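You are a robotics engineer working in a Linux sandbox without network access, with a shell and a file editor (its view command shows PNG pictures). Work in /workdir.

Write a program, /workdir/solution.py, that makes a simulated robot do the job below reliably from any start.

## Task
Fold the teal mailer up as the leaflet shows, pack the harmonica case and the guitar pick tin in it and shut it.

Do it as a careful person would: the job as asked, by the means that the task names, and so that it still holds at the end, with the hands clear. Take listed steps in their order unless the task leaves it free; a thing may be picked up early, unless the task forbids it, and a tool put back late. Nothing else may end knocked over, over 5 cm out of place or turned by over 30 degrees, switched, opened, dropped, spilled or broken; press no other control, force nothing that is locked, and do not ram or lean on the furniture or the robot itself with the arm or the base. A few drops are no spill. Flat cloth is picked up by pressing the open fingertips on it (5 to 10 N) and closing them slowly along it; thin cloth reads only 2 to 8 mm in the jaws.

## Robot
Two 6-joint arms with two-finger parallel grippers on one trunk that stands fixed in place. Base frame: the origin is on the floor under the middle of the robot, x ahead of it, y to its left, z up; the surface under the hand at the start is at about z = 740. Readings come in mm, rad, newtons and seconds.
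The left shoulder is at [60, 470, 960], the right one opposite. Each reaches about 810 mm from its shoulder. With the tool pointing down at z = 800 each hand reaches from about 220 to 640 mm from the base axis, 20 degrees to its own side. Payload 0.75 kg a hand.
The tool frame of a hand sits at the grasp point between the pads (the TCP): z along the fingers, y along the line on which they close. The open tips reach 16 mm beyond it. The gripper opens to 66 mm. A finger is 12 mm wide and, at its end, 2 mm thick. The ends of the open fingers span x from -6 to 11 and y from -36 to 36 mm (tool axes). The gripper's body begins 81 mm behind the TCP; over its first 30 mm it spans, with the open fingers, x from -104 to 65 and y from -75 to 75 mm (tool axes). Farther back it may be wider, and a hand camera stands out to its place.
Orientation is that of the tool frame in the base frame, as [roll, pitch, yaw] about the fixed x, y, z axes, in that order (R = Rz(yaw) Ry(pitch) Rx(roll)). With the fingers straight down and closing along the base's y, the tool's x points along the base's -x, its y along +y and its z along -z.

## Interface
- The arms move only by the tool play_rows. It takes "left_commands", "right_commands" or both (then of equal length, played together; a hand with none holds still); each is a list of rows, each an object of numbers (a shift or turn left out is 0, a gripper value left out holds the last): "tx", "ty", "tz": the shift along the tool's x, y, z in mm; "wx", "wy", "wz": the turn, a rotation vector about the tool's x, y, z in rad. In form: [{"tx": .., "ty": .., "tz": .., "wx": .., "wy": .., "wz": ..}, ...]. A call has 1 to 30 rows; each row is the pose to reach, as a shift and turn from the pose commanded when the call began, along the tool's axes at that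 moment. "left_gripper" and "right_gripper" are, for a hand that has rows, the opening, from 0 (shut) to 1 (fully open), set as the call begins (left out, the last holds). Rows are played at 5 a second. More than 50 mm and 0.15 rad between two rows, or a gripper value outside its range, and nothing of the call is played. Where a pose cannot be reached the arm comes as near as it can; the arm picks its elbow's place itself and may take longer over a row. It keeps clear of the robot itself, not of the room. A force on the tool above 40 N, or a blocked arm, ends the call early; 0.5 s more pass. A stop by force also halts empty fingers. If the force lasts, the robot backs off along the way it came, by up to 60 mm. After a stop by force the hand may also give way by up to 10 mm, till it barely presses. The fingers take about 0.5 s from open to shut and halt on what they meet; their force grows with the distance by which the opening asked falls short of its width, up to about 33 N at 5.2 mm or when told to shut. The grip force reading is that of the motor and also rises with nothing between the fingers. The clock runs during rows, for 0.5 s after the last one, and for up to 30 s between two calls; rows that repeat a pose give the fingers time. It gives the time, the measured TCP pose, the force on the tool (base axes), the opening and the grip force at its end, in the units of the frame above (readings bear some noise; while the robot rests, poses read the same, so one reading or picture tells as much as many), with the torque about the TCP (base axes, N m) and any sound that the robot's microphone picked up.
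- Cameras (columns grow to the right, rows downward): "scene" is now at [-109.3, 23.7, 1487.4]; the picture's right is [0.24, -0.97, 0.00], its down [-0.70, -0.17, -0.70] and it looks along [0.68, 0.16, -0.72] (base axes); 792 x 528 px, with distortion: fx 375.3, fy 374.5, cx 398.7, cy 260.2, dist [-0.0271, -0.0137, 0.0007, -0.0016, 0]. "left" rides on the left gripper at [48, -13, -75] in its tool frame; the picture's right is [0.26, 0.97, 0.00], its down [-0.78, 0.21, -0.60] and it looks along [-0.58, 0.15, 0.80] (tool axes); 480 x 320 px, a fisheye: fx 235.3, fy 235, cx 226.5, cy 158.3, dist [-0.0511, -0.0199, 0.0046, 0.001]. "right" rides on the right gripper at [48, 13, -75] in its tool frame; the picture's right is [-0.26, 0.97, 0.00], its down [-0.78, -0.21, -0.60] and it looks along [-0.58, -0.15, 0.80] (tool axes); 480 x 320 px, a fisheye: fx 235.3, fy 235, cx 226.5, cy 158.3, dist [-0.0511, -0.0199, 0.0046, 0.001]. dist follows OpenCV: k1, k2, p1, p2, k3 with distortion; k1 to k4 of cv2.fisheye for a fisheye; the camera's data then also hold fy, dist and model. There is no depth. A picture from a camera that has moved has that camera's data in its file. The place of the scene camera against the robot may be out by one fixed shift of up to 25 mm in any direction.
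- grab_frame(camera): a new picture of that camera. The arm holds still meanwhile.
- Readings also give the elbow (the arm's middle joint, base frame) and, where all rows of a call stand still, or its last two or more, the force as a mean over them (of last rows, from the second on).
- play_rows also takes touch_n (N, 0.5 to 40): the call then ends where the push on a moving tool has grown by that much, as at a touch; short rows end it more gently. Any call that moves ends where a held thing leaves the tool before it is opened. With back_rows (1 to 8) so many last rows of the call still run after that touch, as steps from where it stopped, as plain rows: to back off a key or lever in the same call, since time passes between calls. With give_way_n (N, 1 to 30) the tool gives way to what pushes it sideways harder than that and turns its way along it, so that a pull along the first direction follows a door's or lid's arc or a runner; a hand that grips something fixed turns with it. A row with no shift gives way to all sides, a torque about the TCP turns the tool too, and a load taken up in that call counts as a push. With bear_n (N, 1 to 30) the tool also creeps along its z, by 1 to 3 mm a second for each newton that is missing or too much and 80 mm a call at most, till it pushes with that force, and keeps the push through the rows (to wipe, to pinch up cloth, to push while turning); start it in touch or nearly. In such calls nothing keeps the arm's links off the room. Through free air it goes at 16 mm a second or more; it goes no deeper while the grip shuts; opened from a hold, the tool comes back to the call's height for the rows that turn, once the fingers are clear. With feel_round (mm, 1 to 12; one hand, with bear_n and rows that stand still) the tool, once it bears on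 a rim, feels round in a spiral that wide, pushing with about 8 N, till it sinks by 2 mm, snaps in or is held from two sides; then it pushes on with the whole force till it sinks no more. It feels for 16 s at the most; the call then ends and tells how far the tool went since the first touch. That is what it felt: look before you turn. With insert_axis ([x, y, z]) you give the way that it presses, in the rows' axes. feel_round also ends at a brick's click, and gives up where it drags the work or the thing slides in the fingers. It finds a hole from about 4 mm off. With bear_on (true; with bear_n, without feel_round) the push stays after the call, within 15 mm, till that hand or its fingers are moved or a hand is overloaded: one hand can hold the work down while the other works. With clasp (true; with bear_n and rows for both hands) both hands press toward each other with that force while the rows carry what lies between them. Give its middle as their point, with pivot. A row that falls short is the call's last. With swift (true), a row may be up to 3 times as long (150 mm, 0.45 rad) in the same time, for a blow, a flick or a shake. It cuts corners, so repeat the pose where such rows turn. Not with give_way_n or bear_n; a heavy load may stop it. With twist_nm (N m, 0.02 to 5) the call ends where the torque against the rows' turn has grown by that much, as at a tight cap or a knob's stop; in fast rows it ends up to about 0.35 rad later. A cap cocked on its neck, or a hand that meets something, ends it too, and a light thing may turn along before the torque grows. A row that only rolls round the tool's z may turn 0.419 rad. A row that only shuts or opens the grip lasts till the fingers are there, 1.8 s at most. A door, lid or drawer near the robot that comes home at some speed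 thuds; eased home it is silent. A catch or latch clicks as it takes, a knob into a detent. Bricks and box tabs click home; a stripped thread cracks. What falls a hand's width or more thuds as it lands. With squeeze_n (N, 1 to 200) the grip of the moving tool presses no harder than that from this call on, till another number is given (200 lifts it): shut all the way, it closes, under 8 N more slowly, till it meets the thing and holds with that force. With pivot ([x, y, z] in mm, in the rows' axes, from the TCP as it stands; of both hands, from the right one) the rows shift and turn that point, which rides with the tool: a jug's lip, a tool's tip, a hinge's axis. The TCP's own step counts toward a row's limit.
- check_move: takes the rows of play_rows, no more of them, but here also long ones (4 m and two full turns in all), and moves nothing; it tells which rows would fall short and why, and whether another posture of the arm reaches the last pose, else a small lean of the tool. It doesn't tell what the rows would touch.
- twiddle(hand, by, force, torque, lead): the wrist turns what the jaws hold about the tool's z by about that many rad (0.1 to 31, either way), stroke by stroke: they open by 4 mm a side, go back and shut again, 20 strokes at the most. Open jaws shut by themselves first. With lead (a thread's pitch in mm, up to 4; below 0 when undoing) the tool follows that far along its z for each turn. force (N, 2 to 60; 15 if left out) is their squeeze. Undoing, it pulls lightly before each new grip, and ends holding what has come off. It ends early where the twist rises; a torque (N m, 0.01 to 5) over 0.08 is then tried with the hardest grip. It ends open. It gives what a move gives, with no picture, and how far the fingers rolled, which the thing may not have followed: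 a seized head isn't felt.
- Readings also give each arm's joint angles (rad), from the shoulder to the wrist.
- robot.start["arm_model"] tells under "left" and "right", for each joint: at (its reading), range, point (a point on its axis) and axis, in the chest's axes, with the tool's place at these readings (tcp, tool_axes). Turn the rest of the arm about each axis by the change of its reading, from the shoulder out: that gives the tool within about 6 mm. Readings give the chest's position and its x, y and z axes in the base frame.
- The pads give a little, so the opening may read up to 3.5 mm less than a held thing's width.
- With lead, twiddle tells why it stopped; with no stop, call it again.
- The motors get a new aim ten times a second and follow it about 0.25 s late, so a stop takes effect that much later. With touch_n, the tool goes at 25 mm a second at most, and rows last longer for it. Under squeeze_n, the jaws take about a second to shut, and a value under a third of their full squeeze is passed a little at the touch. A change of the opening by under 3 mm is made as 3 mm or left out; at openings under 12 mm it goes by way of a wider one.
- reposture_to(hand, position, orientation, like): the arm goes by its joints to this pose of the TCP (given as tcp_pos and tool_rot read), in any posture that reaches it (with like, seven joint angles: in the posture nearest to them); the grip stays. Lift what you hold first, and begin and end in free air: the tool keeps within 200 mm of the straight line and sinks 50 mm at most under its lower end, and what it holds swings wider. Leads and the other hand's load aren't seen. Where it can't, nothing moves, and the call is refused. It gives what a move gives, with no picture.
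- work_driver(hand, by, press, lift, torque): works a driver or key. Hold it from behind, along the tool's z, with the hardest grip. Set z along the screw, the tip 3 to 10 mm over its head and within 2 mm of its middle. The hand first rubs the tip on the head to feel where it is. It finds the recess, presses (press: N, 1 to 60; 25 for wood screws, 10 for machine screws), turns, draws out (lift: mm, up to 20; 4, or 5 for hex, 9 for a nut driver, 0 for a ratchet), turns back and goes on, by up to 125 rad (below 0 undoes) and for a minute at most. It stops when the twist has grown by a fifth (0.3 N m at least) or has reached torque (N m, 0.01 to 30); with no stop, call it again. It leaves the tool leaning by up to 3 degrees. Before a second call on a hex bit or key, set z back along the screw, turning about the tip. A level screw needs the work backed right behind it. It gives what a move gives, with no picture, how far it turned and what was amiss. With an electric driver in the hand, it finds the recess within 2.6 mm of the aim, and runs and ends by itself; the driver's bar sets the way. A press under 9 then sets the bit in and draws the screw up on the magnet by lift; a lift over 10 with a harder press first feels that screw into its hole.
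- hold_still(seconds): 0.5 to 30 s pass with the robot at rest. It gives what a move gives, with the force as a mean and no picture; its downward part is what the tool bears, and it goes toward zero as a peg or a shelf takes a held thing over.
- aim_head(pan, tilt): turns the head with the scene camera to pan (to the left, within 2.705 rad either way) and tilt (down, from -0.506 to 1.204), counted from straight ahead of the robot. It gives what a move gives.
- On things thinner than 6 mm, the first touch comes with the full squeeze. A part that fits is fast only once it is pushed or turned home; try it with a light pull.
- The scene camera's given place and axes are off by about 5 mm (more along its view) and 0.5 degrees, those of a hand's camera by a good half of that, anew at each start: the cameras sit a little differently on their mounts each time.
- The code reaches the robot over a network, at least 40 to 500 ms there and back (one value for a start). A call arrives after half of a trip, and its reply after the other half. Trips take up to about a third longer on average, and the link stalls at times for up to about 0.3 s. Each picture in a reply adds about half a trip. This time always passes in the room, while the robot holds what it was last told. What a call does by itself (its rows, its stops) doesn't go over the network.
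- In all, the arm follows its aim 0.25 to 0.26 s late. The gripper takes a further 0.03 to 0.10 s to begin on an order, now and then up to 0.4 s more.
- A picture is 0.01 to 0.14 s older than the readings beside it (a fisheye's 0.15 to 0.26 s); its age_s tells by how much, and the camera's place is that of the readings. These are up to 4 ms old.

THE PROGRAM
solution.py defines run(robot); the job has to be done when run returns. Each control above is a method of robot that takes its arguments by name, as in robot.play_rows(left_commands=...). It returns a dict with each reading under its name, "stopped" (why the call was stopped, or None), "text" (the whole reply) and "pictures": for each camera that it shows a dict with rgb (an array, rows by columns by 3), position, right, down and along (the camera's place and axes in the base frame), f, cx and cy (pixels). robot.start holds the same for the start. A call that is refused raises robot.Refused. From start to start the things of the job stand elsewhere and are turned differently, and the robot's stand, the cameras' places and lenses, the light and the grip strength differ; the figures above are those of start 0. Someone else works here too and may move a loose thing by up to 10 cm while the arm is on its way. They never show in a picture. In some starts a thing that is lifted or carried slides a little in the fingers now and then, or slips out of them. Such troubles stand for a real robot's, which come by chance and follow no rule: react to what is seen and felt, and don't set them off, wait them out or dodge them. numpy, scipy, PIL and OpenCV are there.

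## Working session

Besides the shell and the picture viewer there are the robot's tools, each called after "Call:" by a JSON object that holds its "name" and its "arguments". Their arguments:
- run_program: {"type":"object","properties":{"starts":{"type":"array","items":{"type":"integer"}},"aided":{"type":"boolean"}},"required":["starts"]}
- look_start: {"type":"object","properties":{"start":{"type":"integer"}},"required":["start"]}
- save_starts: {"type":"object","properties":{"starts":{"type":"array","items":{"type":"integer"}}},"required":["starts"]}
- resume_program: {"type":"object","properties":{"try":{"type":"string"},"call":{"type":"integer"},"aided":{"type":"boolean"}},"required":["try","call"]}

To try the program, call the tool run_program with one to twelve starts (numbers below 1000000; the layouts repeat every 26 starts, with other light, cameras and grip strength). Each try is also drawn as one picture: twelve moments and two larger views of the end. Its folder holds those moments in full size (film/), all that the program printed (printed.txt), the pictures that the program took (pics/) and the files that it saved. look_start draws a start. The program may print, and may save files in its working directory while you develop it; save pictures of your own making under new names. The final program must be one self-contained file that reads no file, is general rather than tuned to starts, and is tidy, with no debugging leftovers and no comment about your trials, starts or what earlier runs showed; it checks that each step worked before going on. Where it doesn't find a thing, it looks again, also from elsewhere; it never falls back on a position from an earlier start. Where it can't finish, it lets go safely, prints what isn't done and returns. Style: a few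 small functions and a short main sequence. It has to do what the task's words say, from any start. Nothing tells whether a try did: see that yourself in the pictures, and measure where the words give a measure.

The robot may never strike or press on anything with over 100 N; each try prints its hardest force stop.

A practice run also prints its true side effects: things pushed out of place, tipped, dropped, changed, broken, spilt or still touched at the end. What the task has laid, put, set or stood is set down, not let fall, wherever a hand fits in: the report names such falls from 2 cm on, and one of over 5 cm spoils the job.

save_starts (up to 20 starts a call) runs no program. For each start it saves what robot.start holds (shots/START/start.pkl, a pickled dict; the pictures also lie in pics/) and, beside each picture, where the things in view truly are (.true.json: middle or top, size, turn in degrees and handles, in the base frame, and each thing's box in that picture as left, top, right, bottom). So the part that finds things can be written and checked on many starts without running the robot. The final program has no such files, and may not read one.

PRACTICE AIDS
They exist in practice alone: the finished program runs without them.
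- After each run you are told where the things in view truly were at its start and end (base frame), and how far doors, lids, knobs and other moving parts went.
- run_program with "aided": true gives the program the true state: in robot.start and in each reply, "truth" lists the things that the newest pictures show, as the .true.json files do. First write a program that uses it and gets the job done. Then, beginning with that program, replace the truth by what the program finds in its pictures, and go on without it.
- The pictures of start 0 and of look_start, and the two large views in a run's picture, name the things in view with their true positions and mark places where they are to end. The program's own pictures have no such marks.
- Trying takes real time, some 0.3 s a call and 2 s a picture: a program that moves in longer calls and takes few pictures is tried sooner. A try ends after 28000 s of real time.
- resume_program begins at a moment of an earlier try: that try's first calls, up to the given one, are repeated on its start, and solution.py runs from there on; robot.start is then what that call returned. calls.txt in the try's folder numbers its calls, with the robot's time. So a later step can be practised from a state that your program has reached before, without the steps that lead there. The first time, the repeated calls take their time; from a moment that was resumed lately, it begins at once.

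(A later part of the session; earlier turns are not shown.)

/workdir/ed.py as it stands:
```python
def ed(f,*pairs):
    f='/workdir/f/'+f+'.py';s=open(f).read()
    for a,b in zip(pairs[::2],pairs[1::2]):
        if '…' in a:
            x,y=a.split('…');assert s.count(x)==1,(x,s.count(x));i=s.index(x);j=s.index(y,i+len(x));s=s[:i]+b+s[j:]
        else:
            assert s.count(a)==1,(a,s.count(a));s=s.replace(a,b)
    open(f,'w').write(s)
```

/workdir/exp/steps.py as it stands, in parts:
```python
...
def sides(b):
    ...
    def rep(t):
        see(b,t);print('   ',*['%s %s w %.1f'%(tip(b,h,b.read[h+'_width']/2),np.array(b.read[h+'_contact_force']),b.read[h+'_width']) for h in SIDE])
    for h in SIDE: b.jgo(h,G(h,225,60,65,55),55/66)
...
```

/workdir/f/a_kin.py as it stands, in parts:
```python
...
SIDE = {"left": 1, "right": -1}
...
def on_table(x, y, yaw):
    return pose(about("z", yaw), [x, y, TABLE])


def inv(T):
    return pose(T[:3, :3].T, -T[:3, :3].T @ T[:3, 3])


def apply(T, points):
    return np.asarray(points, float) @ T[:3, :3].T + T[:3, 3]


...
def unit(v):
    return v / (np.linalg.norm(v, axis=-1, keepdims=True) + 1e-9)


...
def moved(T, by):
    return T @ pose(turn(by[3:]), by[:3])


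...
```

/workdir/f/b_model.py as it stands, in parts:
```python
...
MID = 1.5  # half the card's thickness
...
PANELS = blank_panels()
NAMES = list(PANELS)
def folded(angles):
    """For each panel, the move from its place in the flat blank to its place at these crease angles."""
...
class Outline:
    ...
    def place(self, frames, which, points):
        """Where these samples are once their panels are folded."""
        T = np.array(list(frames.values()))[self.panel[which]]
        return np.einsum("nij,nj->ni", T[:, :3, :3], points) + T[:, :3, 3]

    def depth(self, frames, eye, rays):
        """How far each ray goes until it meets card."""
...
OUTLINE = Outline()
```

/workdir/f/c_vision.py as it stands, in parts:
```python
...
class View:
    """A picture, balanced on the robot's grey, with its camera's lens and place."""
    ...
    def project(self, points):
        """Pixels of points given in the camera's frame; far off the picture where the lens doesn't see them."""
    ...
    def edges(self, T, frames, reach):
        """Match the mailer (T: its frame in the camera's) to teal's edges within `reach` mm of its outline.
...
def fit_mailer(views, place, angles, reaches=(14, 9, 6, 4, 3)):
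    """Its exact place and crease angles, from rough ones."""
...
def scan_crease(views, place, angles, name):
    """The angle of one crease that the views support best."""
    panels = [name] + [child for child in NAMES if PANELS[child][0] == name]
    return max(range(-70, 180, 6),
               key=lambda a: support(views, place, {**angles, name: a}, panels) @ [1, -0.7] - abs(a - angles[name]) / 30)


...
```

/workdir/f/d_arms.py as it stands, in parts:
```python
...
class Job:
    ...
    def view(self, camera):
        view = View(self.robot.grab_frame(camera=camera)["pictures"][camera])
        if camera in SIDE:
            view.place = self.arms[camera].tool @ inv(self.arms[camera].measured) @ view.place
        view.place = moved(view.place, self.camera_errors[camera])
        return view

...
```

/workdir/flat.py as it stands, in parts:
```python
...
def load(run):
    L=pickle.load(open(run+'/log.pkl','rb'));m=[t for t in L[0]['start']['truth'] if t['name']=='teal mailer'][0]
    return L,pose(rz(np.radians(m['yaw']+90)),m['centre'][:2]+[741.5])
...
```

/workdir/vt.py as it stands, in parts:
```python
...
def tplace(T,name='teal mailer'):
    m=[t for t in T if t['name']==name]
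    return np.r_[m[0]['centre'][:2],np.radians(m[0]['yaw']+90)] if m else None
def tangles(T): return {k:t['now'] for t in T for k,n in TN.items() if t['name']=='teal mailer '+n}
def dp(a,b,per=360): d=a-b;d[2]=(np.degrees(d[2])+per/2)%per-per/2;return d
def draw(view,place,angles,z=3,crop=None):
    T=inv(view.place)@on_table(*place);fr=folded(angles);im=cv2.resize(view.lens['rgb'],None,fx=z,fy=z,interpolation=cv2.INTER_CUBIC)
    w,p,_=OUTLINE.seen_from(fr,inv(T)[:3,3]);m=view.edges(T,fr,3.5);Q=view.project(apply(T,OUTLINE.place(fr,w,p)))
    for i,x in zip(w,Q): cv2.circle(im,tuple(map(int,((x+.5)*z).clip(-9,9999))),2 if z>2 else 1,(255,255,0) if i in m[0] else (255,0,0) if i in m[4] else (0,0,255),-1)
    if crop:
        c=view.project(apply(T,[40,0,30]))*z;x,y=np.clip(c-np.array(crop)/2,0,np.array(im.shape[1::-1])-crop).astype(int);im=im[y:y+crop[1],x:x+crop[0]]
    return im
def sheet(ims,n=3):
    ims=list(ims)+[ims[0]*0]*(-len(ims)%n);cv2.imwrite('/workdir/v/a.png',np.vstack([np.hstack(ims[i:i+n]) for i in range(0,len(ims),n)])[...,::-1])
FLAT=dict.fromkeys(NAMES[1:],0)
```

```bash
cd /workdir && ./rep 041
```

```text
== 041_start1 t=363
 125 fold back wall         318 1 -4 e-2,1,1 | lbe 13 BA 42  
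 159 fold back wall         406 2 -1 e-2,2,0 | BA 38  
 186 fold back wall         406 1 -1 e-2,1,0 | rbe -42 lbe -42 LI -47 BA 87 | SEEN rbe -54(-42) 
 232 fold front wall        409 1 -0 e1,1,1 | lfe 13 FR 56 | SEEN FR 145(56) 
  !! 232 MISHAP fold the front wall: Mishap('the front stands at 145 degrees')
 278 fold front wall        411 3 -1 e-0,1,0 | lfe -36 FR 92 rfe -36  
 320 fold left back ear     410 4 0 e-0,1,0 | lbe 100 LI -39 BA 81 | SEEN lbe 164(100) 
  !! 320 MISHAP fold the left back ear: Mishap('the left back ear stands at 164 degrees')
 326 fold left back ear     409 3 0 e-1,1,0 |  | SEEN lbe 176(100) 
 340 fold left back ear     411 5 0 e0,1,0 |  | SEEN lbe 176(100) 
 363 fold left back ear     411 5 1 e0,1,-0 | lbe 103 | SEEN lbe 164(103) 
  !! 363 MISHAP fold the left back ear: Mishap('the left back ear stands at 164 degrees')
== 041_start15 t=446
 132 fold back wall         416 -0 4 e-2,-3,-0 |   
 167 fold back wall         422 -0 1 e-1,-3,-1 | lbe 14 BA 38  
  !! 192 MISHAP fold the back wall: Mishap('stopped in row 21 (left hand): the force on the tool passed its limit at 40 N (the readings are from after the stop); the commanded pose is now the measured one')
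 240 fold back wall         414 -1 4 e-1,-3,-0 | BA 45  
 266 fold back wall         414 -1 4 e-2,-2,-0 | lbe -44 BA 87 LI -48 rbe -44 | SEEN rbe -34(-44) 
 308 fold front wall        419 -0 3 e1,-3,-1 | lfe 13 FR 56 | SEEN lfe 182(13) 
 320 fold front wall        421 2 3 e0,-3,-1 |  | SEEN lfe 184(13) 
 343 fold front wall        429 2 -1 e0,-4,-1 | lfe -36 FR 92 BA 84 rfe -36  
  !! 388 MISHAP fold the left back ear: Mishap('stopped in row 2 (right hand): the force on the tool passed its limit at 40 N (the readings are from after the stop); the commanded pose is now the measured one')
 396 fold left back ear     416 12 8 e1,-3,-1 | lbe 89 rbe -38  
 425 fold left back ear     415 2 1 e0,-3,-1 | BA 81 LI -41  
 446 fold left back ear     414 3 3 e-0,-3,-0 | lbe 100 | SEEN lbe 164(100) 
  !! 446 MISHAP fold the left back ear: Mishap('the left back ear stands at 164 degrees')
== 041_start3 t=435
 116 fold back wall         361 -2 3 e7,4,0 |   
 191 fold back wall         368 -5 -2 e7,4,1 | lbe 13 BA 42  
 227 fold back wall         409 -0 -2 e6,4,0 | BA 39  
 255 fold back wall         409 -1 -2 e6,4,0 | lbe -44 rbe -44 BA 87 LI -49  
 302 fold front wall        412 1 -2 e8,4,1 | lfe 9 FR 55 | SEEN FR 131(55) 
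  !! 302 MISHAP fold the front wall: Mishap('the front stands at 131 degrees')
 309 fold front wall        411 1 -2 e6,4,1 |  | SEEN lfe 112(9) 
 322 fold front wall        413 2 -2 e7,4,1 |  | SEEN lfe 112(9) 
 347 fold front wall        415 2 -2 e8,4,1 | rfe -38 lfe -38 FR 93  
 391 fold left back ear     414 4 -1 e8,4,1 | lbe 100 BA 82 LI -40 | SEEN lbe 170(100) 
  !! 391 MISHAP fold the left back ear: Mishap('the left back ear stands at 170 degrees')
 435 fold left back ear     416 6 0 e8,3,0 | lbe 103 | SEEN lbe 170(103) 
  !! 435 MISHAP fold the left back ear: Mishap('the left back ear stands at 170 degrees')
== 041_start7 t=428
  96 fold back wall         370 2 12 e-3,2,-0 |   
 168 fold back wall         366 -2 -2 e-2,1,0 | lbe 12 BA 42  
 200 fold back wall         409 3 -1 e-2,2,0 | BA 40  
 227 fold back wall         409 2 -1 e-3,1,0 | lbe -43 BA 87 LI -48 rbe -43  
 272 fold front wall        412 2 -0 e0,0,-0 | lfe 12 FR 56 | SEEN FR 152(56) lfe 2(12) 
  !! 272 MISHAP fold the front wall: Mishap('the front stands at 152 degrees')
 278 fold front wall        410 2 -0 e-1,1,-0 |  | SEEN lfe 111(12) rw -8(0) 
 291 fold front wall        413 3 -0 e-0,0,-0 |  | SEEN lfe 111(12) 
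  !! 300 MISHAP fold the front wall: Mishap('stopped in row 15 (right hand): the force on the tool passed its limit at 40 N (the readings are from after the stop); the commanded pose is now the measured one')
 312 fold front wall        456 6 -17 e-1,1,0 | lfe 8 FR 61  
 364 fold front wall        419 0 -2 e-2,1,0 | BA 82  
 388 fold front wall        420 0 -2 e-2,1,-0 | rfe -38 lfe -38 FR 92  
 428 fold left back ear     418 0 -0 e-1,0,1 | lbe 100 LI -39 | SEEN lbe 164(100) 
  !! 428 MISHAP fold the left back ear: Mishap('the left back ear stands at 164 degrees')
```

```bash
cd /workdir && cat >> vt.py <<'E'
def looks(run):
    "(look entry, views, true place, true angles) for each look of a run"
    L=pickle.load(open('/workdir/runs/%s/log.pkl'%run,'rb'));TA=dict(FLAT);tp=None
    for i,e in enumerate(L):
        if e['kind']=='pic' and e['truth']:
            TA.update(tangles(e['truth']));p=tplace(e['truth']);tp=tp if p is None else p
        if e['kind']=='look':
            P=[]
            for x in L[i-1::-1]:
                if x['kind']!='pic' or x['cam'] in [p['cam'] for p in P]: break
                P.insert(0,x)
            yield e,(lambda P=P:[mkview(x) for x in P]),tp,dict(TA)
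def mkview(x):
    v=View(dict(x['data'],rgb=cv2.imdecode(x['data']['rgb'],1)));c=x['cam'];v.cam=c
    if c in SIDE: v.place=x['arms'][c]['tool']@inv(x['arms'][c]['measured'])@v.place
    v.place=moved(v.place,x['err']);v.arms=x['arms'];return v
E
cat > t5.py <<'E'
from vt import *
ims=[]
for e,V,tp,TA in looks('041_start1'):
    if round(e['t']) in (232,320):
        for v in V(): ims.append(draw(v,e['place'],TA,3 if v.cam=='scene' else 2,(900,620)))
sheet(ims,2)
E
python3 t5.py
```

```text
(no output)
```

View /workdir/v/a.png

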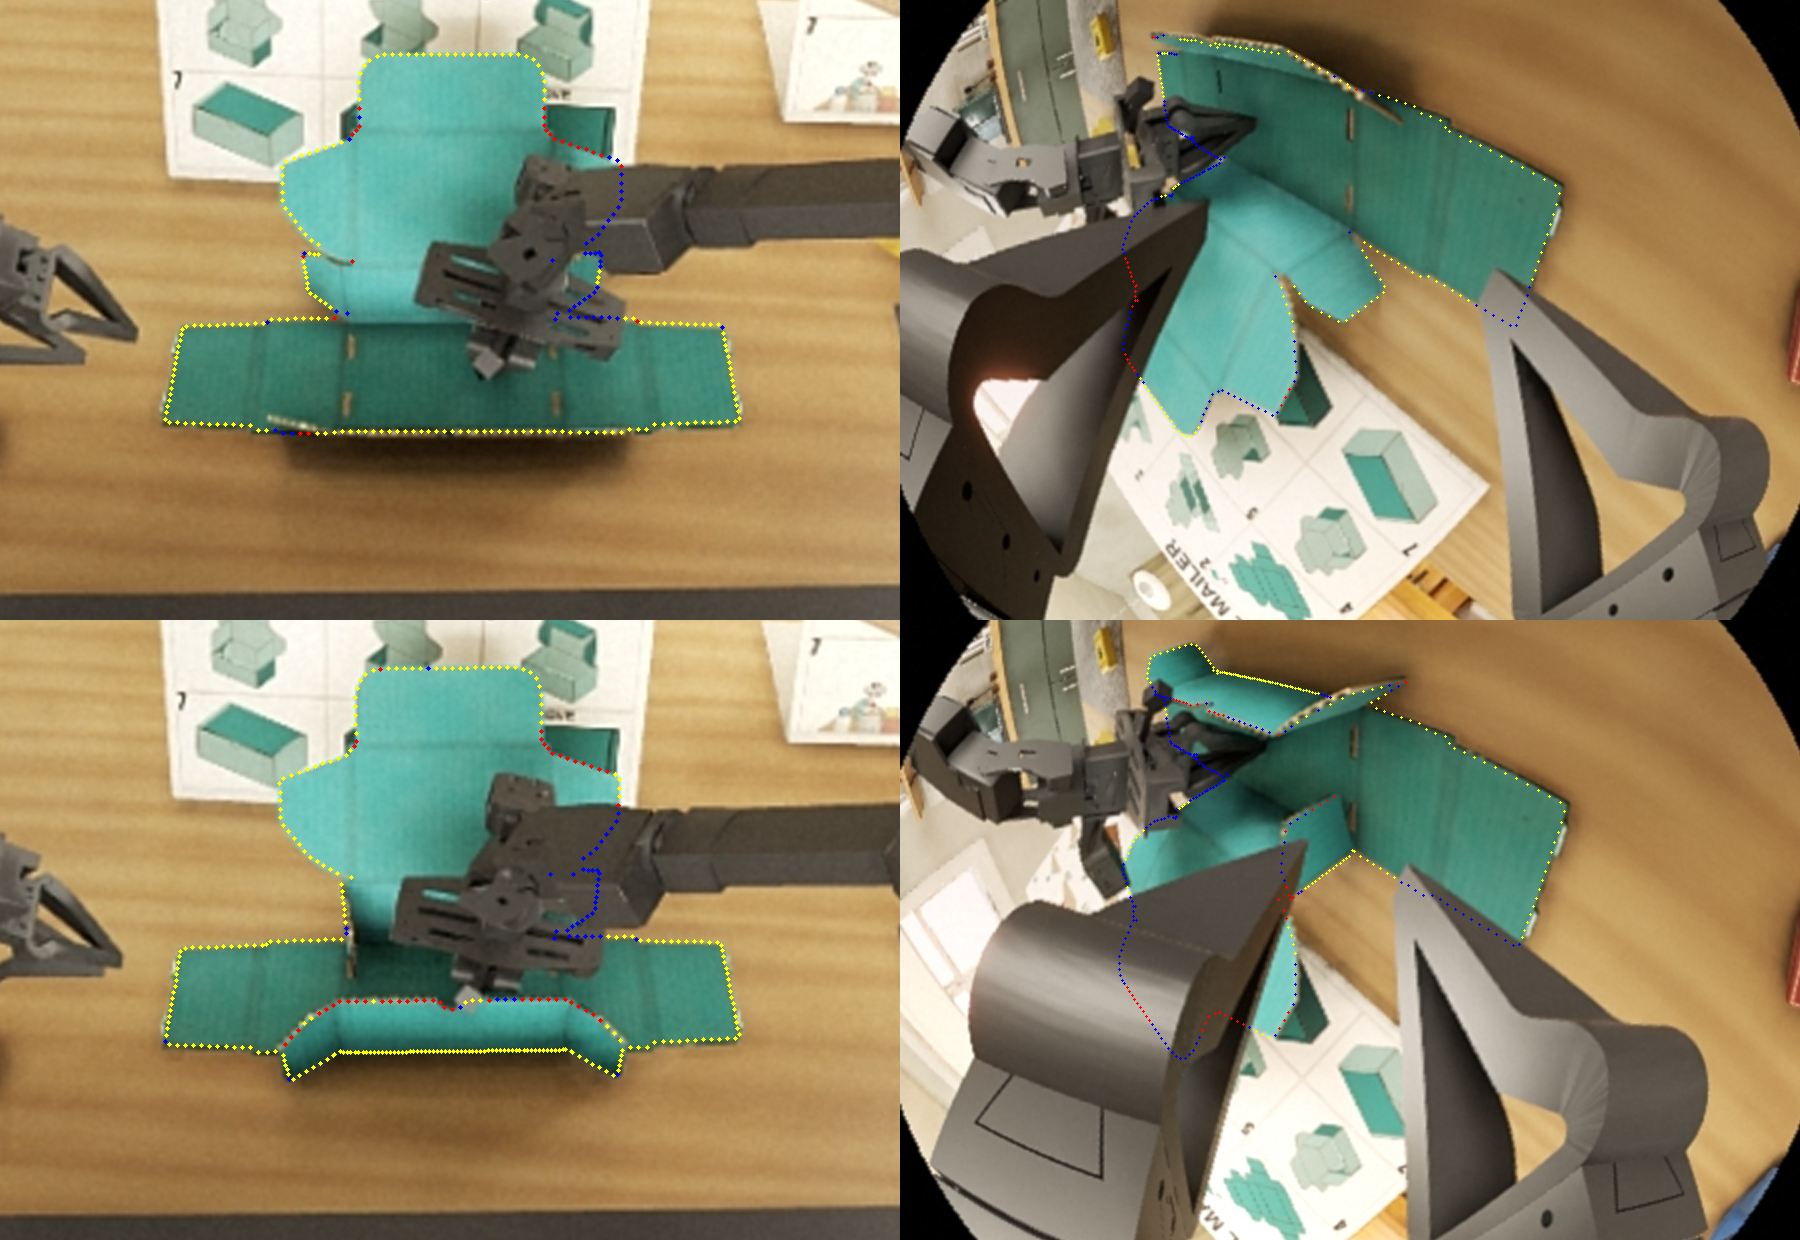

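```bash
cd /workdir && nproc && cat > t5.py <<'E'
from vt import *
import multiprocessing as mp
def sc(views,place,angles,panels,cut=True,reach=3.5):
    chosen, frames = np.isin(np.array(NAMES)[OUTLINE.panel], panels), folded(angles)
    if cut: chosen&=OUTLINE.cut
    matches = [view.edges(inv(view.place) @ on_table(*place), frames, reach) for view in views]
    return np.sum([[chosen[m[0]].sum(), chosen[m[4]].sum()] for m in matches], 0)
def one(run):
  out=[]
  for e,V,tp,TA in looks(run):
    if e['doubt'] and len(e['doubt'])<5:
        views=V()
        for name in e['doubt']:
            panels = [name] + [child for child in NAMES if PANELS[child][0] == name]
            A=np.arange(-60,115,12)
            S=np.array([sc(views,e['place'],{**TA,name:a},panels) for a in A])@[1,-.7]
            out.append('%4d %-16s true %4d best %4d'%(e['t'],name,TA[name],A[S.argmax()])+' '+' '.join('%3d'%s for s in S))
  return '\n'.join(out)
with mp.Pool(4) as p: print(*p.map(one,['041_start1','041_start15']),sep='\n\n')
E
python3 t5.py
```

```text
2
 124 back             true   41 best   48  -5  -6 -14 -14 -16 -11   5   9  40  44  11 -12 -13 -13  -3
 124 left back ear    true   12 best   12   0  -2   1   3  13  16  29  16   9   1  -8  -9 -10  -4 -15
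 186 left back ear    true  -42 best  -36   7  21  23   1  -6 -13 -14 -14 -13  -7 -16 -15 -13 -10 -11
 186 right back ear   true  -42 best  -48  -1   0  -3  -4  -5  -2   0  -2  -1  -2  -1  -1  -4  -3  -8
 232 front            true   55 best   60 -81 -72 -62 -56 -54 -52 -52 -57 -63 -18  -2 -39 -61 -44 -36
 232 left front ear   true   12 best    0 -10 -10  -8  -8  -7   6   0  -8  -8 -10 -12  -9  -8  -7  -6
 277 left front ear   true  -36 best  -36 -14  -6   8   0  -9 -14 -14 -14 -11 -11 -11  -5  -2  -5  -6
 277 right front ear  true  -36 best  -36  -7   9  16   5   0  -2  -5  -8  -7  -7  -7   0   1   0  -1
 319 left back ear    true   99 best   96 -15 -16 -20 -20 -20 -19 -18 -18 -14  -8 -12  -5  -6  -4  -9
 363 left back ear    true  102 best   72 -15 -16 -20 -20 -19 -19 -18 -18 -14  -8 -12  -4  -4  -6  -9

 167 back             true   37 best   36   6  -5   0 -12  -9  -8   4  21  34  28   7  -9 -14 -11 -12
 167 left back ear    true   14 best   12  -4  -2  -1  13  13  15  29  16   8  -3  -4  -6 -11  -4 -12
 265 left back ear    true  -43 best  -48   9  21  17  -6 -15 -15 -14 -15 -18  -9 -16 -15 -14  -9 -10
 265 right back ear   true  -43 best  -36   0   0   1  -1 -11 -10  -9  -9  -8  -7  -8  -7  -8 -10  -9
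 307 front            true   55 best   60 -80 -82 -83 -65 -60 -60 -65 -73 -64 -37  -2 -35 -62 -52 -35
 307 left front ear   true   12 best    0 -10 -10  -9  -8  -7   3   0  -7  -9 -10  -9  -4  -5  -4  -5
 343 left front ear   true  -36 best  -36 -10   4  11  -4 -10 -14 -14 -11 -11 -11 -10  -2  -2  -4  -6
 343 right front ear  true  -36 best  -36  -8   9  17   6   0  -2  -5  -5  -8  -7  -4  -3   2   0   0
 445 left back ear    true  100 best   96 -15 -17 -19 -19 -20 -20 -18 -16 -12  -8 -13  -9  -6  -3  -9
```

```bash
cd /workdir && cat > t5.py <<'E'
from vt import *
import multiprocessing as mp
def seen_from(self, frames, eye):
        sight = self.points - np.array([apply(inv(T), eye) for T in frames.values()])[self.panel]
        away = unit(np.cross(np.cross(self.outward, [0, 0, 1]), sight))
        away *= np.sign((away * self.outward).sum(1))[:, None]
        points = self.points + MID * np.where(self.cut[:, None], -np.sign(sight) * [0, 0, 1], away)
        rays, past = (self.place(frames, slice(None), points + gap * away) - eye for gap in (0, 6))
        shown = self.depth(frames, eye, unit(rays)) > np.linalg.norm(rays, axis=1) - 4
        against_room = np.isinf(self.depth(frames, eye, unit(past))) & (np.abs(unit(sight)[:, 2]) > 0.1)
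        brown = self.cut & ((unit(sight) * self.outward).sum(1) < -0.3)
        which = np.flatnonzero(shown & (against_room | brown))
        return which, points[which], away[which]
def ev(self,T,frames,reach=3.5):
        which, points, away = seen_from(OUTLINE,frames, inv(T)[:3, 3])
        along = np.cross(OUTLINE.outward[which], [0, 0, 1])
        at, beyond, ahead = (self.project(apply(T, OUTLINE.place(frames, which, points + d))) for d in (0, away, along))
        normal = unit(ahead - at) @ [[0, 1], [-1, 0]]
        scale = (normal * (beyond - at)).sum(1)[:, None]
        normal, reach = normal * np.sign(scale), np.clip(reach * np.abs(scale), 1.5, 1.2 * reach)
        offsets = np.arange(-reach.max() - 3, reach.max() + 3.5, 0.5)
        lines = (at[:, None] + normal[:, None] * offsets[:, None]).astype(np.float32)
        chroma, teal, not_robot = np.moveaxis(cv2.remap(self.maps, lines, None, cv2.INTER_LINEAR), -1, 0)
        near=np.abs(offsets)<reach+2
        t=np.where(near,np.maximum(teal,.1),np.nan)
        fade=np.nanmax(1-t/np.fmax.accumulate(t,1),1)
        hidden=(near&(teal<.25)&(not_robot<.5)).mean(1)/near.mean(1)>.3
        s=np.zeros(len(OUTLINE.cut));s[which]=np.where(hidden,0,np.where((fade>.3)&(np.nanmax(t,1)>.4),1,-.7))*np.linalg.norm(ahead-at,axis=1)/np.abs(scale[:,0]).clip(1e-3)
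        return s.clip(-1,1)
def one(run):
  out=[]
  for e,V,tp,TA in looks(run):
    if e['doubt'] and len(e['doubt'])<5:
        views=V()
        for name in e['doubt']:
            panels = [name] + [child for child in NAMES if PANELS[child][0] == name]
            A=np.arange(-60,115,12);ch=np.isin(np.array(NAMES)[OUTLINE.panel], panels)&OUTLINE.cut
            E=np.array([sum(ev(v,inv(v.place)@on_table(*e['place']),folded({**TA,name:a})) for v in views) for a in A])
            for S in E[:,ch].sum(1),E.sum(1)-E.sum(1).mean():
              out.append('%4d %-16s true %4d best %4d'%(e['t'],name,TA[name],A[S.argmax()])+' '+' '.join('%3d'%s for s in S))
  return '\n'.join(out)
with mp.Pool(2) as p: print(*p.map(one,['041_start1','041_start15']),sep='\n\n')
E
python3 t5.py
```

```text
 124 back             true   41 best   36  -2  -7  -9  -5 -10  -2   7  17  40  38  19 -10 -11 -14 -10
 124 back             true   41 best   36  13  -5 -38 -31 -58 -53  -7  21 120 115  40 -44 -33 -27  -9
 124 left back ear    true   12 best   12  -2  -1  -2   9  12  15  26  13   8  -1  -7 -10 -11  -9 -11
 124 left back ear    true   12 best   12  -2   0   0  12  13  17  29  16  11   3 -15 -16 -20 -18 -29
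 186 left back ear    true  -42 best  -36  13  21  21  12   2  -6  -6  -8  -8 -13 -10 -12 -13  -5  -8
 186 left back ear    true  -42 best  -48  30  35  31  13   1  -7  -8  -9  -5 -14 -15 -15 -15  -9 -12
 186 right back ear   true  -42 best   72   1   1  -1  -2  -3  -2   0  -1   0   0   1   2   2  -4  -8
 186 right back ear   true  -42 best  -60   4   0   0  -1  -1   0   1  -1   0   0   2   2   2  -1  -6
 232 front            true   55 best   60 -70 -74 -63 -56 -53 -50 -47 -55 -47 -35 -13 -45 -43 -28 -22
 232 front            true   55 best  108 -46 -49 -38 -30 -27 -24 -21 -29 -19  -6  54  52  51  64  71
 232 left front ear   true   12 best    0 -13 -13 -13 -12 -10   6   3   0  -5  -9 -11  -8  -8  -7  -7
 232 left front ear   true   12 best   24 -15 -15 -14 -11 -10   8  12  12   8   3   1   4   4   5   5
 277 left front ear   true  -36 best  -36  -6   7  18   3  -7 -10 -11 -13  -9  -9  -8  -8  -5  -4  -2
 277 left front ear   true  -36 best  -36 -15   8  24  13   0  -1  -3  -6  -4  -3  -4  -4  -1  -1   1
 277 right front ear  true  -36 best  -36  -2  17  19  12  -2  -6  -4  -6  -4  -4  -4  -2  -2  -1   1
 277 right front ear  true  -36 best  -36  -5  25  35  26   6  -8 -10 -11  -9  -9 -10  -8  -8  -7  -4
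 319 left back ear    true   99 best   96 -15 -16 -17 -18 -17 -17 -16 -13 -12  -5  -9  -6  -8  10   0
 319 left back ear    true   99 best   96 -14 -16 -14 -14 -15 -15 -14  -9  -6   8  11  15  15  38  30
 363 left back ear    true  102 best   96 -15 -16 -17 -17 -17 -17 -15 -13 -13  -5  -9  -6  -9   4   3
 363 left back ear    true  102 best  108 -13 -15 -14 -15 -15 -16 -14 -10  -8   9  12  17  15  33  34

 167 back             true   37 best   36   1  -2  -2 -10  -7  -1  10  23  34  31  17   7 -12 -10 -10
 167 back             true   37 best   36  -8   3 -14 -45 -59 -58 -34  17 181  89  41  16 -51 -45 -32
 167 left back ear    true   14 best   12  -2  -1   1  13  13  14  26  24   9  -3  -5  -6  -9 -10 -11
 167 left back ear    true   14 best   12  -2  -3  -2  10   8  10  24  22  10   1  -6 -13 -13 -19 -26
 265 left back ear    true  -43 best  -48  13  21  18   8  -4  -9  -9  -7 -13 -14 -13 -12 -13 -13  -8
 265 left back ear    true  -43 best  -48  31  40  32  11  -2  -8  -7  -4  -8 -13 -16 -12 -14 -14 -11
 265 right back ear   true  -43 best  -60   1   0   0   1  -5  -5  -7  -7  -5  -4  -4  -4  -7 -10 -14
 265 right back ear   true  -43 best  -60  29  23  22  16   0   0  -4  -9  -8  -8  -9  -9 -10 -13 -16
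 307 front            true   55 best   60 -69 -72 -73 -65 -60 -56 -57 -55 -46 -36 -15 -41 -45 -22 -22
 307 front            true   55 best  108 -44 -45 -46 -36 -31 -27 -27 -26 -15  -5  56  58  48  70  71
 307 left front ear   true   12 best   12 -14 -14 -14 -12 -12   4  16   0  -7  -9 -11  -8  -8  -7  -2
 307 left front ear   true   12 best   12 -20 -18 -19 -14 -14   3  23  15   6   5   2   5   5   6  11
 343 left front ear   true  -36 best  -36  -5   8  17   2  -7 -10 -12  -9  -9  -9  -8  -5  -5  -4  -3
 343 left front ear   true  -36 best  -36 -14  10  23  10  -2   0  -4  -3  -4  -3  -4  -2  -1  -1   0
 343 right front ear  true  -36 best  -36  -2  16  22  14  -2  -4  -3  -4  -5  -4  -3  -1   0   0   2
 343 right front ear  true  -36 best  -36  -5  22  35  28   4  -6  -9  -8 -10 -12 -10  -8  -7  -6  -5
 445 left back ear    true  100 best   96 -15 -17 -17 -18 -17 -17 -15 -13 -11 -14  -5  -7  -7   2   0
 445 left back ear    true  100 best   96 -12 -15 -15 -14 -16 -16 -13  -8  -4   2  19  18  20  30  27
```

```bash
cd /workdir && cp -r f /tmp/f_041 && python3 - <<'E'
from ed import ed
ed('b_model','''        distance = np.linalg.norm(rays, axis=1)…        return which''','''        shown = self.depth(frames, eye, unit(rays)) > np.linalg.norm(rays, axis=1) - 4
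        against_room = np.isinf(self.depth(frames, eye, unit(past))) & (np.abs(unit(sight)[:, 2]) > 0.1)
        brown = self.cut & ((unit(sight) * self.outward).sum(1) < -0.3)
        which = np.flatnonzero(shown & (against_room | brown))
''')
ed('c_vision','''Gives the samples found, their points, edge pixels and normals, and the samples plainly not there.''',
'''Gives the samples found, their points, edge pixels and normals,
        and for every sample a verdict: 1 where teal fades as it should, -1 where it plainly doesn't, else 0.''',
'''        lines = (at[:, None] + normal[:, None] * offsets[:, None]).astype(np.float32)
''','''        lines = (at[:, None] + normal[:, None] * offsets.clip(-reach - 2.5, reach + 2.5)[..., None]).astype(np.float32)
''',
'''        middle = slice(…

def fit_edges''','''        fades = (teal.max(1) > 0.4) & (teal.clip(0.1) < 0.7 * np.maximum.accumulate(teal, 1)).any(1)
        verdicts = np.zeros(len(OUTLINE.cut))
        verdicts[which] = np.where(fades, 1, -1) * (((teal < 0.25) & (not_robot < 0.5)).mean(1) < 0.3)
        return which[found], points[found], at[found] + normal[found] * crossing[:, None], normal[found], verdicts
''',
'''def support(…

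def search_mailer''','''def support(views, place, angles, samples=True):
    """How many of these outline samples the views confirm, and how many they contradict."""
    verdicts = np.array([view.edges(inv(view.place) @ on_table(*place), folded(angles), 3.5)[-1] for view in views]) * samples
    return np.array([(verdicts > 0).sum(), (verdicts < 0).sum()])
''',
'''    """The angle of one crease that the views support best."""…

def fit_robot''','''    """The angle of one crease that the views support best; in doubt, the expected one."""
    panels = [index for index, panel in enumerate(NAMES) if name in (panel, PANELS[panel][0])]
    samples = OUTLINE.cut & np.isin(OUTLINE.panel, panels)
    return max([angles[name], *range(-60, 115, 6)],
               key=lambda a: support(views, place, {**angles, name: a}, samples) @ [1, -0.5] - min(7, abs(a - angles[name]) / 3))
''')
E
cat > t5.py <<'E'
from vt import *
import multiprocessing as mp
short=lambda k:''.join(w[0] for w in k.split()) if ' ' in k else k[:2].upper()
def one(run):
  out=[];rng=np.random.default_rng(0)
  for e,V,tp,TA in looks(run):
    if e['doubt'] and len(e['doubt'])<5:
      views=V();s='%4d'%e['t']
      for off in (0,-50):
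        t=time.time();A=dict(TA);A[e['doubt'][0]]+=off*np.sign(A[e['doubt'][0]]);place,A=fit_mailer(views,e['place'],A)
        for name in e['doubt']: A[name]=scan_crease(views,place,A,name)
        place,A=fit_mailer(views,place,A,(6,4,3))
        s+=' | %s %s '%(dp(place,tp).round(),support(views,place,A))+' '.join('%s %.0f(%.0f)'%(short(k),A[k],TA[k]) for k in A if k in e['doubt'] or abs(A[k]-TA[k])>5)
      out.append(s+' %.1fs'%(time.time()-t))
  return '\n'.join(out)
with mp.Pool(2) as p: print(*p.map(one,sys.argv[1:]),sep='\n\n')
E
python3 t5.py 041_start1 041_start15 041_start3 041_start7
```

```text
 124 | [-2.  1.  1.] [295  33] BA 41(42) lbe 13(13) | [-2.  1.  1.] [296  33] BA 41(42) lbe 13(13) 0.5s
 186 | [-2.  1.  0.] [310  45] lbe -44(-42) rbe -44(-42) | [-2.  1.  0.] [308  45] lbe -44(-42) rbe -44(-42) 0.5s
 232 | [-0.  1.  1.] [392  57] FR 55(56) lfe 11(13) | [-0.  1.  1.] [393  59] FR 56(56) lfe 11(13) 0.5s
 277 | [-1.  1.  0.] [476  44] lfe -35(-36) rfe -35(-36) | [-1.  1.  0.] [476  44] lfe -35(-36) rfe -35(-36) 0.5s
 319 | [-0.  1.  0.] [493  65] lbe 101(100) | [-0.  1.  0.] [495  62] lbe 101(100) 0.3s
 363 | [ 0.  1. -0.] [500  55] lbe 96(103) | [ 0.  1. -0.] [500  55] lbe 96(103) 0.3s

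 167 | [-2. -3. -1.] [391  16] BA 37(38) lbe 13(14) | [-2. -3. -1.] [393  16] BA 37(38) lbe 13(14) 0.5s
 265 | [-2. -2. -1.] [356  50] lbe -45(-44) rbe -46(-44) | [-2. -2. -1.] [355  51] lbe -45(-44) rbe -46(-44) 0.5s
 307 | [ 1. -3. -1.] [419  61] FR 55(56) lfe 13(13) | [ 1. -3. -1.] [421  61] FR 55(56) lfe 13(13) 0.5s
 343 | [ 0. -4. -1.] [477  50] lfe -36(-36) rfe -35(-36) | [ 0. -4. -1.] [477  51] lfe -36(-36) rfe -35(-36) 0.5s
 445 | [-0. -3. -0.] [502  52] lbe 100(100) | [-0. -3. -0.] [502  52] lbe 102(100) 0.3s

 190 | [7. 4. 1.] [389  27] BA 42(42) lbe 13(13) | [7. 4. 1.] [389  27] BA 42(42) lbe 13(13) 0.5s
 255 | [6. 4. 0.] [364  44] lbe -46(-44) rbe -42(-44) | [6. 4. 0.] [364  44] lbe -46(-44) rbe -42(-44) 0.5s
 302 | [8. 4. 1.] [405  52] FR 55(55) lfe 9(9) | [8. 4. 1.] [411  42] FR 56(55) lfe 8(9) 0.5s
 347 | [8. 4. 1.] [474  42] lfe -38(-38) rfe -37(-38) | [8. 4. 1.] [474  42] lfe -38(-38) rfe -37(-38) 0.5s
 390 | [8. 4. 1.] [501  49] lbe 99(100) | [8. 4. 1.] [500  51] lbe 99(100) 0.3s
 434 | [8. 3. 0.] [507  47] lbe 96(103) | [8. 3. 0.] [509  48] lbe 96(103) 0.3s

 168 | [-2.  1.  0.] [372  16] BA 42(42) lbe 12(12) | [-2.  1.  0.] [373  16] BA 42(42) lbe 12(12) 0.4s
 226 | [-3.  1.  0.] [360  30] lbe -45(-43) rbe -42(-43) | [-3.  1.  0.] [359  30] lbe -45(-43) rbe -42(-43) 0.4s
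 271 | [-1.  0. -0.] [423  33] FR 56(56) lfe 12(12) | [-1.  0. -0.] [382  70] FR 57(56) lfe 11(12) 0.4s
 388 | [-2.  1. -0.] [462  49] lfe -37(-38) rfe -37(-38) | [-2.  1. -0.] [461  50] lfe -37(-38) rfe -37(-38) 0.5s
 427 | [-1.  0.  1.] [505  50] lbe 100(100) | [-1.  0.  1.] [505  48] lbe 100(100) 0.3s
```

```bash
cd /workdir && ./rep 041_start15 "fold the back" | sed -n 1,200p | cut -c1-150 | tail -62 | head -45;  ./rep 041_start15 "fold the left back" | cut -c1-150 | head -32
```

```text
   158 bend:13         l 38,80,54 lag -8,-10,5 F 8,5,-5 w66.0
   162 bend:15        
   164 bend:16         l 80,68,54 lag 1,-1,2 F 4,-2,-4 w66.0
   166 raise_wall:15   l 89,139,75 lag -0,-0,1 F 4,-1,-5 w66.0
   167 raise_wall:16   l -74,228,141 lag -0,0,-1 F 3,-1,-2 w66.0
           [ 5.  1. -1.]  lbe 14 BA 38
 167 fold back wall         422 -0 1 e-1,-3,-1 |   
   169 fold_back:19    r 1,17,6 lag -3,-0,-0 F -1,1,4 w0.0
   171 fold_back:19    r -35,44,95 lag -0,1,1 F 3,-3,-2 w0.0
   173 fold_back:19    r -95,222,141 lag -0,1,-1 F 4,-0,-2 w0.0
   176 fold_back:19    r -25,20,99 lag -0,-0,1 F -2,3,1 w0.0
   178 fold_back:19    r -27,21,11 lag 2,-1,1 F -2,2,3 w0.0
   179 fold_back:19    r -25,18,6 lag -0,2,-4 F -3,3,6 w0.0
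   180 fold_back:19    r -24,17,5 lag -0,1,1 F -6,6,20 w0.0
           [3. 6. 1.]  
 180 fold back wall         424 3 1 e-1,-3,-1 |   
   183 fold_back:21    l 149,165,72 lag 1,0,1 F -5,0,1 w66.0
   186 fold_back:22    l 111,68,105 lag -1,-2,2 F 6,-3,-4 w66.0
   187 fold_back:23    l 111,68,108 lag -0,-2,-0 F 6,-2,-0 w1.9
   192 fold_back:27    l 34,74,122 lag 0,0,0 F 3,0,3 w2.6 r -30,18,6 lag 0,-0,0 F -1,1,2 w0.0
  !! 192 MISHAP fold the back wall: Mishap('stopped in row 21 (left hand): the force on the tool passed its limit at 40 N (the readings are from after
   192                 l 27,68,121 lag 7,5,1 F 2,0,-0 w12.4
   194                 l 30,155,147 lag 4,7,-10 F 3,-1,-4 w12.3
   196                 l -91,224,140 lag -0,-1,-0 F 4,-0,-2 w12.3
   197                
   198                 r -75,54,93 lag -5,1,-8 F 2,-3,-3 w0.0
   202                 r -98,225,140 lag 1,1,-0 F 3,-1,-3 w0.0
           [-68.  13.  18.]  
 202 fold back wall         355 14 18 e-1,-2,-1 |   
   215 slide:12        l -0,126,62 lag 0,-1,1 F -1,3,-0 w12.3
   218 slide:12        r -0,125,62 lag 0,0,1 F -2,1,1 w0.0
   219 slide:13        l -1,127,12 lag 1,-2,-0 F 1,-1,1 w0.0 r 1,124,12 lag -1,1,0 F 0,0,0 w0.0
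   220 slide:14        l -0,126,4 lag 0,-1,-2 F -2,8,10 w0.0 r 1,124,5 lag -1,1,-3 F -2,2,8 w0.0
   223 slide:19        l 85,87,5 lag 4,2,-2 F -5,4,11 w0.0 r 14,155,5 lag -2,-7,-0 F 3,-2,-1 w0.0
   224 slide:22        l -3,123,5 lag 2,4,-1 F -7,1,12 w0.0 r 4,128,5 lag -3,-4,-0 F 2,-2,-1 w0.0
   225 slide:22        l -2,123,5 lag 2,4,-1 F -5,0,12 w0.0 r 2,126,5 lag -1,-2,-0 F 0,-0,-0 w0.0
   226 slide:22        l -1,123,5 lag 1,3,-1 F -6,0,13 w0.0
   227 slide:23        l -0,124,5 lag 0,3,-1 F -4,2,11 w0.0 r 2,125,5 lag -1,-2,-1 F 2,-1,-1 w0.0
   228 slide:24        l -14,138,60 lag -1,0,1 F 3,-3,-1 w0.0 r -13,136,60 lag -1,0,2 F 3,-3,-2 w0.0
   231 slide:25        l -82,226,140 lag -0,-1,-0 F 3,-2,-2 w0.0
   233 slide:25        r -83,224,140 lag 1,1,-0 F 4,-2,-3 w0.0
           [2. 0. 5.]  
 233 fold back wall         412 -3 4 e-2,-3,-1 |   
   237 fold_back:19    r -25,20,99 lag 0,-0,1 F -2,3,1 w0.0
   238 fold_back:19    r -26,19,13 lag 1,1,-1 F -1,2,2 w0.0
== 041_start15 t=446
  !! 192 MISHAP fold the back wall: Mishap('stopped in row 21 (left hand): the force on the tool passed its limit at 40 N (the readings are from after
   345 slide:7         r 31,44,5 lag -4,-0,-0 F -0,-1,3 w0.0
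   347 slide:7         r -2,51,99 lag -2,-1,1 F 4,-5,-1 w0.0
   349 slide:7         r -94,229,142 lag -1,0,-2 F 3,-1,-2 w0.0
   352 slide:12        l -0,125,62 lag 0,-0,1 F -3,2,2 w0.0
   354 slide:12        r 0,124,62 lag -0,1,1 F -2,2,1 w0.0
   355 slide:13        l -1,126,11 lag 1,-1,1 F 1,0,2 w0.0 r -1,126,11 lag 1,-1,1 F -1,1,2 w0.0
   356 slide:14        l -1,126,5 lag 1,-1,-3 F -4,5,11 w0.0 r 1,125,4 lag -1,0,-2 F -1,1,7 w0.0
   358 slide:19        l -22,124,6 lag 1,-0,-1 F 4,-2,3 w0.0 r -14,128,5 lag -0,-1,-0 F 4,-3,1 w0.0
   359 slide:23        l -3,127,6 lag 2,-0,-1 F 0,-1,-0 w0.0 r 1,125,5 lag -0,-0,-0 F 2,-0,-1 w0.0
   360 slide:24        l -17,137,60 lag 2,1,2 F 2,-3,-2 w0.0 r -12,137,61 lag -1,-0,0 F 3,-4,-3 w0.0
   362 slide:25        l -83,224,141 lag 1,1,-1 F 3,-1,-1 w0.0
   364 slide:25        r -83,225,141 lag 1,0,-1 F 4,-2,-2 w0.0
           [2. 3. 1.]  
 364 fold left back ear     414 0 0 e0,-3,-1 |   
   368 steady:2        r -2,15,99 lag 2,-0,1 F -3,5,0 w0.0
   369 steady:2        r -1,16,12 lag 1,-1,0 F 2,-0,1 w0.0
   370 steady:2        r -0,13,5 lag 0,2,-3 F -3,6,7 w0.0
   371 steady:2        r 1,12,4 lag -1,1,1 F -1,1,20 w0.0
           [3. 7. 1.]  
 371 fold left back ear     417 4 0 e0,-3,-1 |   
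   374 fold_ear:14     l 110,170,42 lag 1,0,-0 F -5,-0,2 w0.0
   375 fold_ear:15     l 108,111,20 lag 1,-0,0 F -4,2,2 w0.0
   377 fold_ear:16     l 81,124,21 lag -5,-6,-1 F 6,-0,-2 w0.0
   378 fold_ear:17     l 78,122,20 lag -2,-4,-0 F 5,-1,-4 w49.5
   380 fold_ear:19     l 42,87,27 lag 1,4,-3 F -1,2,-2 w49.6
   381 fold_ear:20     l 43,87,27 lag 1,4,-4 F 0,1,-1 w49.6
   382 fold_ear:20     l 44,89,25 lag -1,3,-1 F 3,-0,-2 w49.6
   383 fold_ear:20     l 43,92,23 lag 0,-0,1 F 3,-0,-4 w49.6
   384 fold_ear:21     l 38,70,24 lag 4,5,-0 F -3,4,2 w49.6
   385 fold_ear:22     l 39,70,24 lag 2,5,-0 F -3,3,2 w35.9
```

```bash
cd /workdir && ./rep 041_start15 "fold the left back" | cut -c1-150 | sed -n 33,38p; ./rep 041_start7 "fold the front" | cut -c1-150 | grep -B8 -A2 'stopped in row';  ./rep 041 "fold the back" | grep -E 'fold_back:(23|27|29|31)'; ./rep 041 "fold the front" | grep -E 'bend:1[35]'; ./rep 041_start1 "fold the left back" | sed -n 8,24p
```

```text
   387 fold_ear:23     l 41,55,26 lag -1,0,-1 F -4,3,3 w35.8
   388 fold_ear:24     l 48,60,27 lag 0,0,0 F -4,1,2 w6.2 r -4,13,7 lag 0,-0,0 F 0,1,2 w0.0
  !! 388 MISHAP fold the left back ear: Mishap('stopped in row 2 (right hand): the force on the tool passed its limit at 40 N (the readings are from a
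   388                 l 48,60,28 lag 0,0,-0 F -3,1,2 w16.5
   390                 l 61,140,74 lag -2,1,-7 F 4,-1,-4 w16.2
   392                 l -87,221,140 lag -1,-0,0 F 3,-1,-1 w16.2
   289 fold_front:14   r 33,46,12 lag 0,-1,-0 F 1,-1,1 w0.0
   290 fold_front:14   r 34,44,4 lag -1,1,-2 F -5,5,6 w0.0
   291 fold_front:14   r 35,43,4 lag -1,1,0 F -5,6,26 w0.0
           [3. 1. 0.]  
 291 fold front wall        413 3 -0 e-0,0,-0 |  | SEEN lfe 111(12) 
   295 fold_front:17   l -125,57,97 lag 1,-0,1 F -2,3,0 w66.0
   296 fold_front:18   l -100,42,34 lag 2,-1,2 F -2,3,2 w0.0
   300 bend:13         l -31,48,49 lag 0,0,0 F -1,-1,-2 w0.0 r 32,44,5 lag 0,-0,0 F -0,2,0 w0.0
  !! 300 MISHAP fold the front wall: Mishap('stopped in row 15 (right hand): the force on the tool passed its limit at 40 N (the readings are from aft
   301                 l -32,48,49 lag 0,-0,0 F 0,-1,-2 w9.9
   302                 l -78,72,133 lag -4,4,-15 F 2,-3,-3 w9.9
   166 fold_back:23    l 111,67,105 lag -0,-1,3 F 6,-4,0 w2.2
   171 fold_back:27    l 7,66,86 lag -5,-0,-14 F 3,2,25 w1.9
   177 fold_back:29   
   181 fold_back:31    l 87,66,103 lag 3,-0,2 F -4,1,2 w1.9
   187 fold_back:23    l 111,68,108 lag -0,-2,-0 F 6,-2,-0 w1.9
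   192 fold_back:27    l 34,74,122 lag 0,0,0 F 3,0,3 w2.6 r -30,18,6 lag 0,-0,0 F -1,1,2 w0.0
   247 fold_back:23    l 107,66,109 lag 1,-0,-0 F 4,-2,0 w1.8
   252 fold_back:27    l 8,66,85 lag -5,-0,-13 F 1,5,26 w1.8
   258 fold_back:29   
   261 fold_back:31    l 89,66,105 lag 1,0,1 F -3,1,3 w1.8
   236 fold_back:23    l 112,66,107 lag -1,0,-0 F 7,-3,-0 w1.8
   241 fold_back:27    l 8,65,87 lag -5,1,-15 F 2,3,26 w1.8
   246 fold_back:29   
   250 fold_back:31    l 87,65,104 lag 2,1,1 F -5,1,3 w1.8
   208 fold_back:23    l 111,68,106 lag -1,-2,1 F 7,-2,-0 w2.2
   213 fold_back:27    l 8,67,86 lag -6,-1,-14 F 3,5,26 w2.2
   218 fold_back:29   
   222 fold_back:31    l 89,68,103 lag 1,-2,2 F -5,2,2 w2.2
   222 bend:13         l -14,76,53 lag -7,-5,0 F -7,0,-0 w66.0
   226 bend:15        
   263 bend:13         l -4,35,36 lag -1,6,-8 F -7,2,17 w0.0
   269 bend:15        
   298 bend:13         l -12,76,53 lag -9,-6,0 F -7,1,1 w66.0
   301 bend:15        
   329 bend:13         l 4,49,32 lag -8,-8,-4 F -12,11,21 w0.0
   335 bend:15        
   292 bend:13         l -15,76,52 lag -6,-6,1 F -8,1,0 w66.0
   296 bend:15        
   333 bend:13         l -4,35,36 lag -0,6,-8 F -8,3,18 w0.0
   339 bend:15        
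   261 bend:13         l -14,76,52 lag -7,-6,1 F -8,2,0 w66.0
   265 bend:15        
   300 bend:13         l -31,48,49 lag 0,0,0 F -1,-1,-2 w0.0 r 32,44,5 lag 0,-0,0 F -0,2,0 w0.0
   374 bend:13         l -3,36,36 lag -2,5,-8 F -9,2,16 w0.0
   380 bend:15        
   290 steady:2        r 0,15,5 lag -0,0,-3 F -2,3,7 w0.0
   291 steady:2        r 1,14,5 lag -1,1,0 F 2,-3,24 w0.0
           [ 1.  0. -0.]  
 291 fold left back ear     411 4 -1 e-1,1,-0 |   
   295 fold_ear:14     l 110,171,40 lag 1,-1,2 F -5,1,2 w0.0
   296 fold_ear:15     l 107,109,19 lag 2,2,2 F -4,1,2 w0.0
   298 fold_ear:16     l 80,123,21 lag -4,-5,-0 F 7,0,-3 w0.0
   299 fold_ear:17     l 79,122,20 lag -3,-4,1 F 5,-0,-3 w50.2
   302 fold_ear:19     l 42,89,25 lag 2,3,-1 F 1,1,-2 w50.5
   303 fold_ear:20     l 42,89,25 lag 1,3,-2 F 0,1,-2 w50.5
   304 fold_ear:20     l 42,89,25 lag 1,3,-2 F -0,1,-2 w50.5
   305 fold_ear:20     l 44,91,25 lag -1,1,-2 F 2,-0,-1 w50.5
   306 fold_ear:21     l 38,70,25 lag 4,5,-1 F -3,3,3 w50.5
   308 fold_ear:22     l 40,70,25 lag 1,5,-2 F -1,1,3 w36.6
   310 fold_ear:23     l 41,55,26 lag -1,0,-1 F -2,3,1 w33.8
   314 fold_ear:24     l 50,56,25 lag 5,-1,2 F -1,2,0 w5.9
   316 fold_ear:26     l 51,56,25 lag 3,-1,2 F 2,-1,-2 w22.0
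```

```bash
cd /workdir && cat > t6.py <<'E'
from vt import *
for r in sys.argv[1:]:
  L=pickle.load(open('runs/%s/log.pkl'%r,'rb'));s=''
  for e in L:
    if e['kind']=='move':
        for h,a in e['arms'].items():
            if a['push'][2]<-15: s+=' %s=%.0f'%(e['where'].replace('fold_',''),np.linalg.norm(e['reply'][h+'_contact_force'])) if np.linalg.norm(e['reply'][h+'_contact_force'])>23 else '.'
  print(r,s)
E
python3 t6.py 041_start1 041_start15 041_start3 041_start7
```

```text
041_start1  back:15=26 flick:9=24... flick:17=25.. get_under:9=23 get_under:10=25 raise_wall:13=23 bend:13=27 bend:15=27.. raise_wall:16=25. back:21=23... back:29=24 back:31=26 back:32=26 back:33=24 back:34=24 front:11=25 flick:9=25 flick:10=24. flick:14=24 flick:17=24 flick:18=24.. get_under:10=24... bend:16=25 raise_wall:15=25 raise_wall:16=24 front:14=24 front:17=25 front:18=26. bend:15=27 bend:16=26 front:21=26 front:22=25 steady:2=24. ear:15=25 ear:16=23 ear:17=23..... ear:22=23. ear:24=25 ear:26=25 ear:27=24 ear:28=24.............
041_start15 ........... bend:13=24 bend:15=24....... back:19=23 back:21=23 back:22=24 back:23=23.. back:31=23 back:32=24 back:33=24...... flick:17=25........ raise_wall:15=23. front:14=24 front:17=24.. bend:15=24 bend:16=24 front:21=24 front:22=24............. ear:14=23 ear:15=24. ear:17=23 ear:19=23. ear:22=23.....
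041_start3 .... flick:14=26.... get_under:10=27 get_under:13=24 flick:9=23 flick:10=23. flick:14=26.... get_under:10=29 get_under:13=25 flick:9=25 flick:10=25. flick:14=28 flick:17=27 flick:18=24 get_under:8=23. get_under:10=23. bend:13=25 bend:15=24.. raise_wall:16=24. back:21=24 back:22=24 back:23=24.. back:31=26 back:32=26 back:33=26 back:34=25.... flick:14=26... get_under:9=23 get_under:10=24 raise_wall:13=26.. bend:16=23 raise_wall:15=24 raise_wall:16=24 front:14=28 front:17=29 front:18=27 bend:13=24 bend:15=28 bend:16=31 front:21=29 front:22=27 steady:2=26 ear:14=26 ear:15=25 ear:16=25 ear:17=26 ear:19=24 ear:20=23 ear:20=24 ear:20=24 ear:21=24 ear:22=23 ear:23=23 ear:24=26 ear:26=23 ear:27=23 ear:28=23. ear:14=24 ear:15=24 ear:16=24 ear:17=24 ear:19=24 ear:21=25 ear:22=24 ear:23=24 ear:24=25. ear:27=24 ear:28=24
041_start7 .... flick:14=25.. get_under:8=24. get_under:10=25 raise_wall:13=25 bend:13=24 bend:15=24.. raise_wall:16=24..... back:29=23 back:31=25 back:32=24 back:33=25 back:34=24 front:11=23 flick:9=24.. flick:14=26 flick:17=24.... raise_wall:13=23..... front:14=27 front:17=26 front:18=27.... bend:15=28 bend:16=28 front:21=27 front:22=27 steady:2=24 ear:14=23 ear:15=24 ear:16=25..... ear:22=23. ear:24=26 ear:26=24 ear:27=24 ear:28=24
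```

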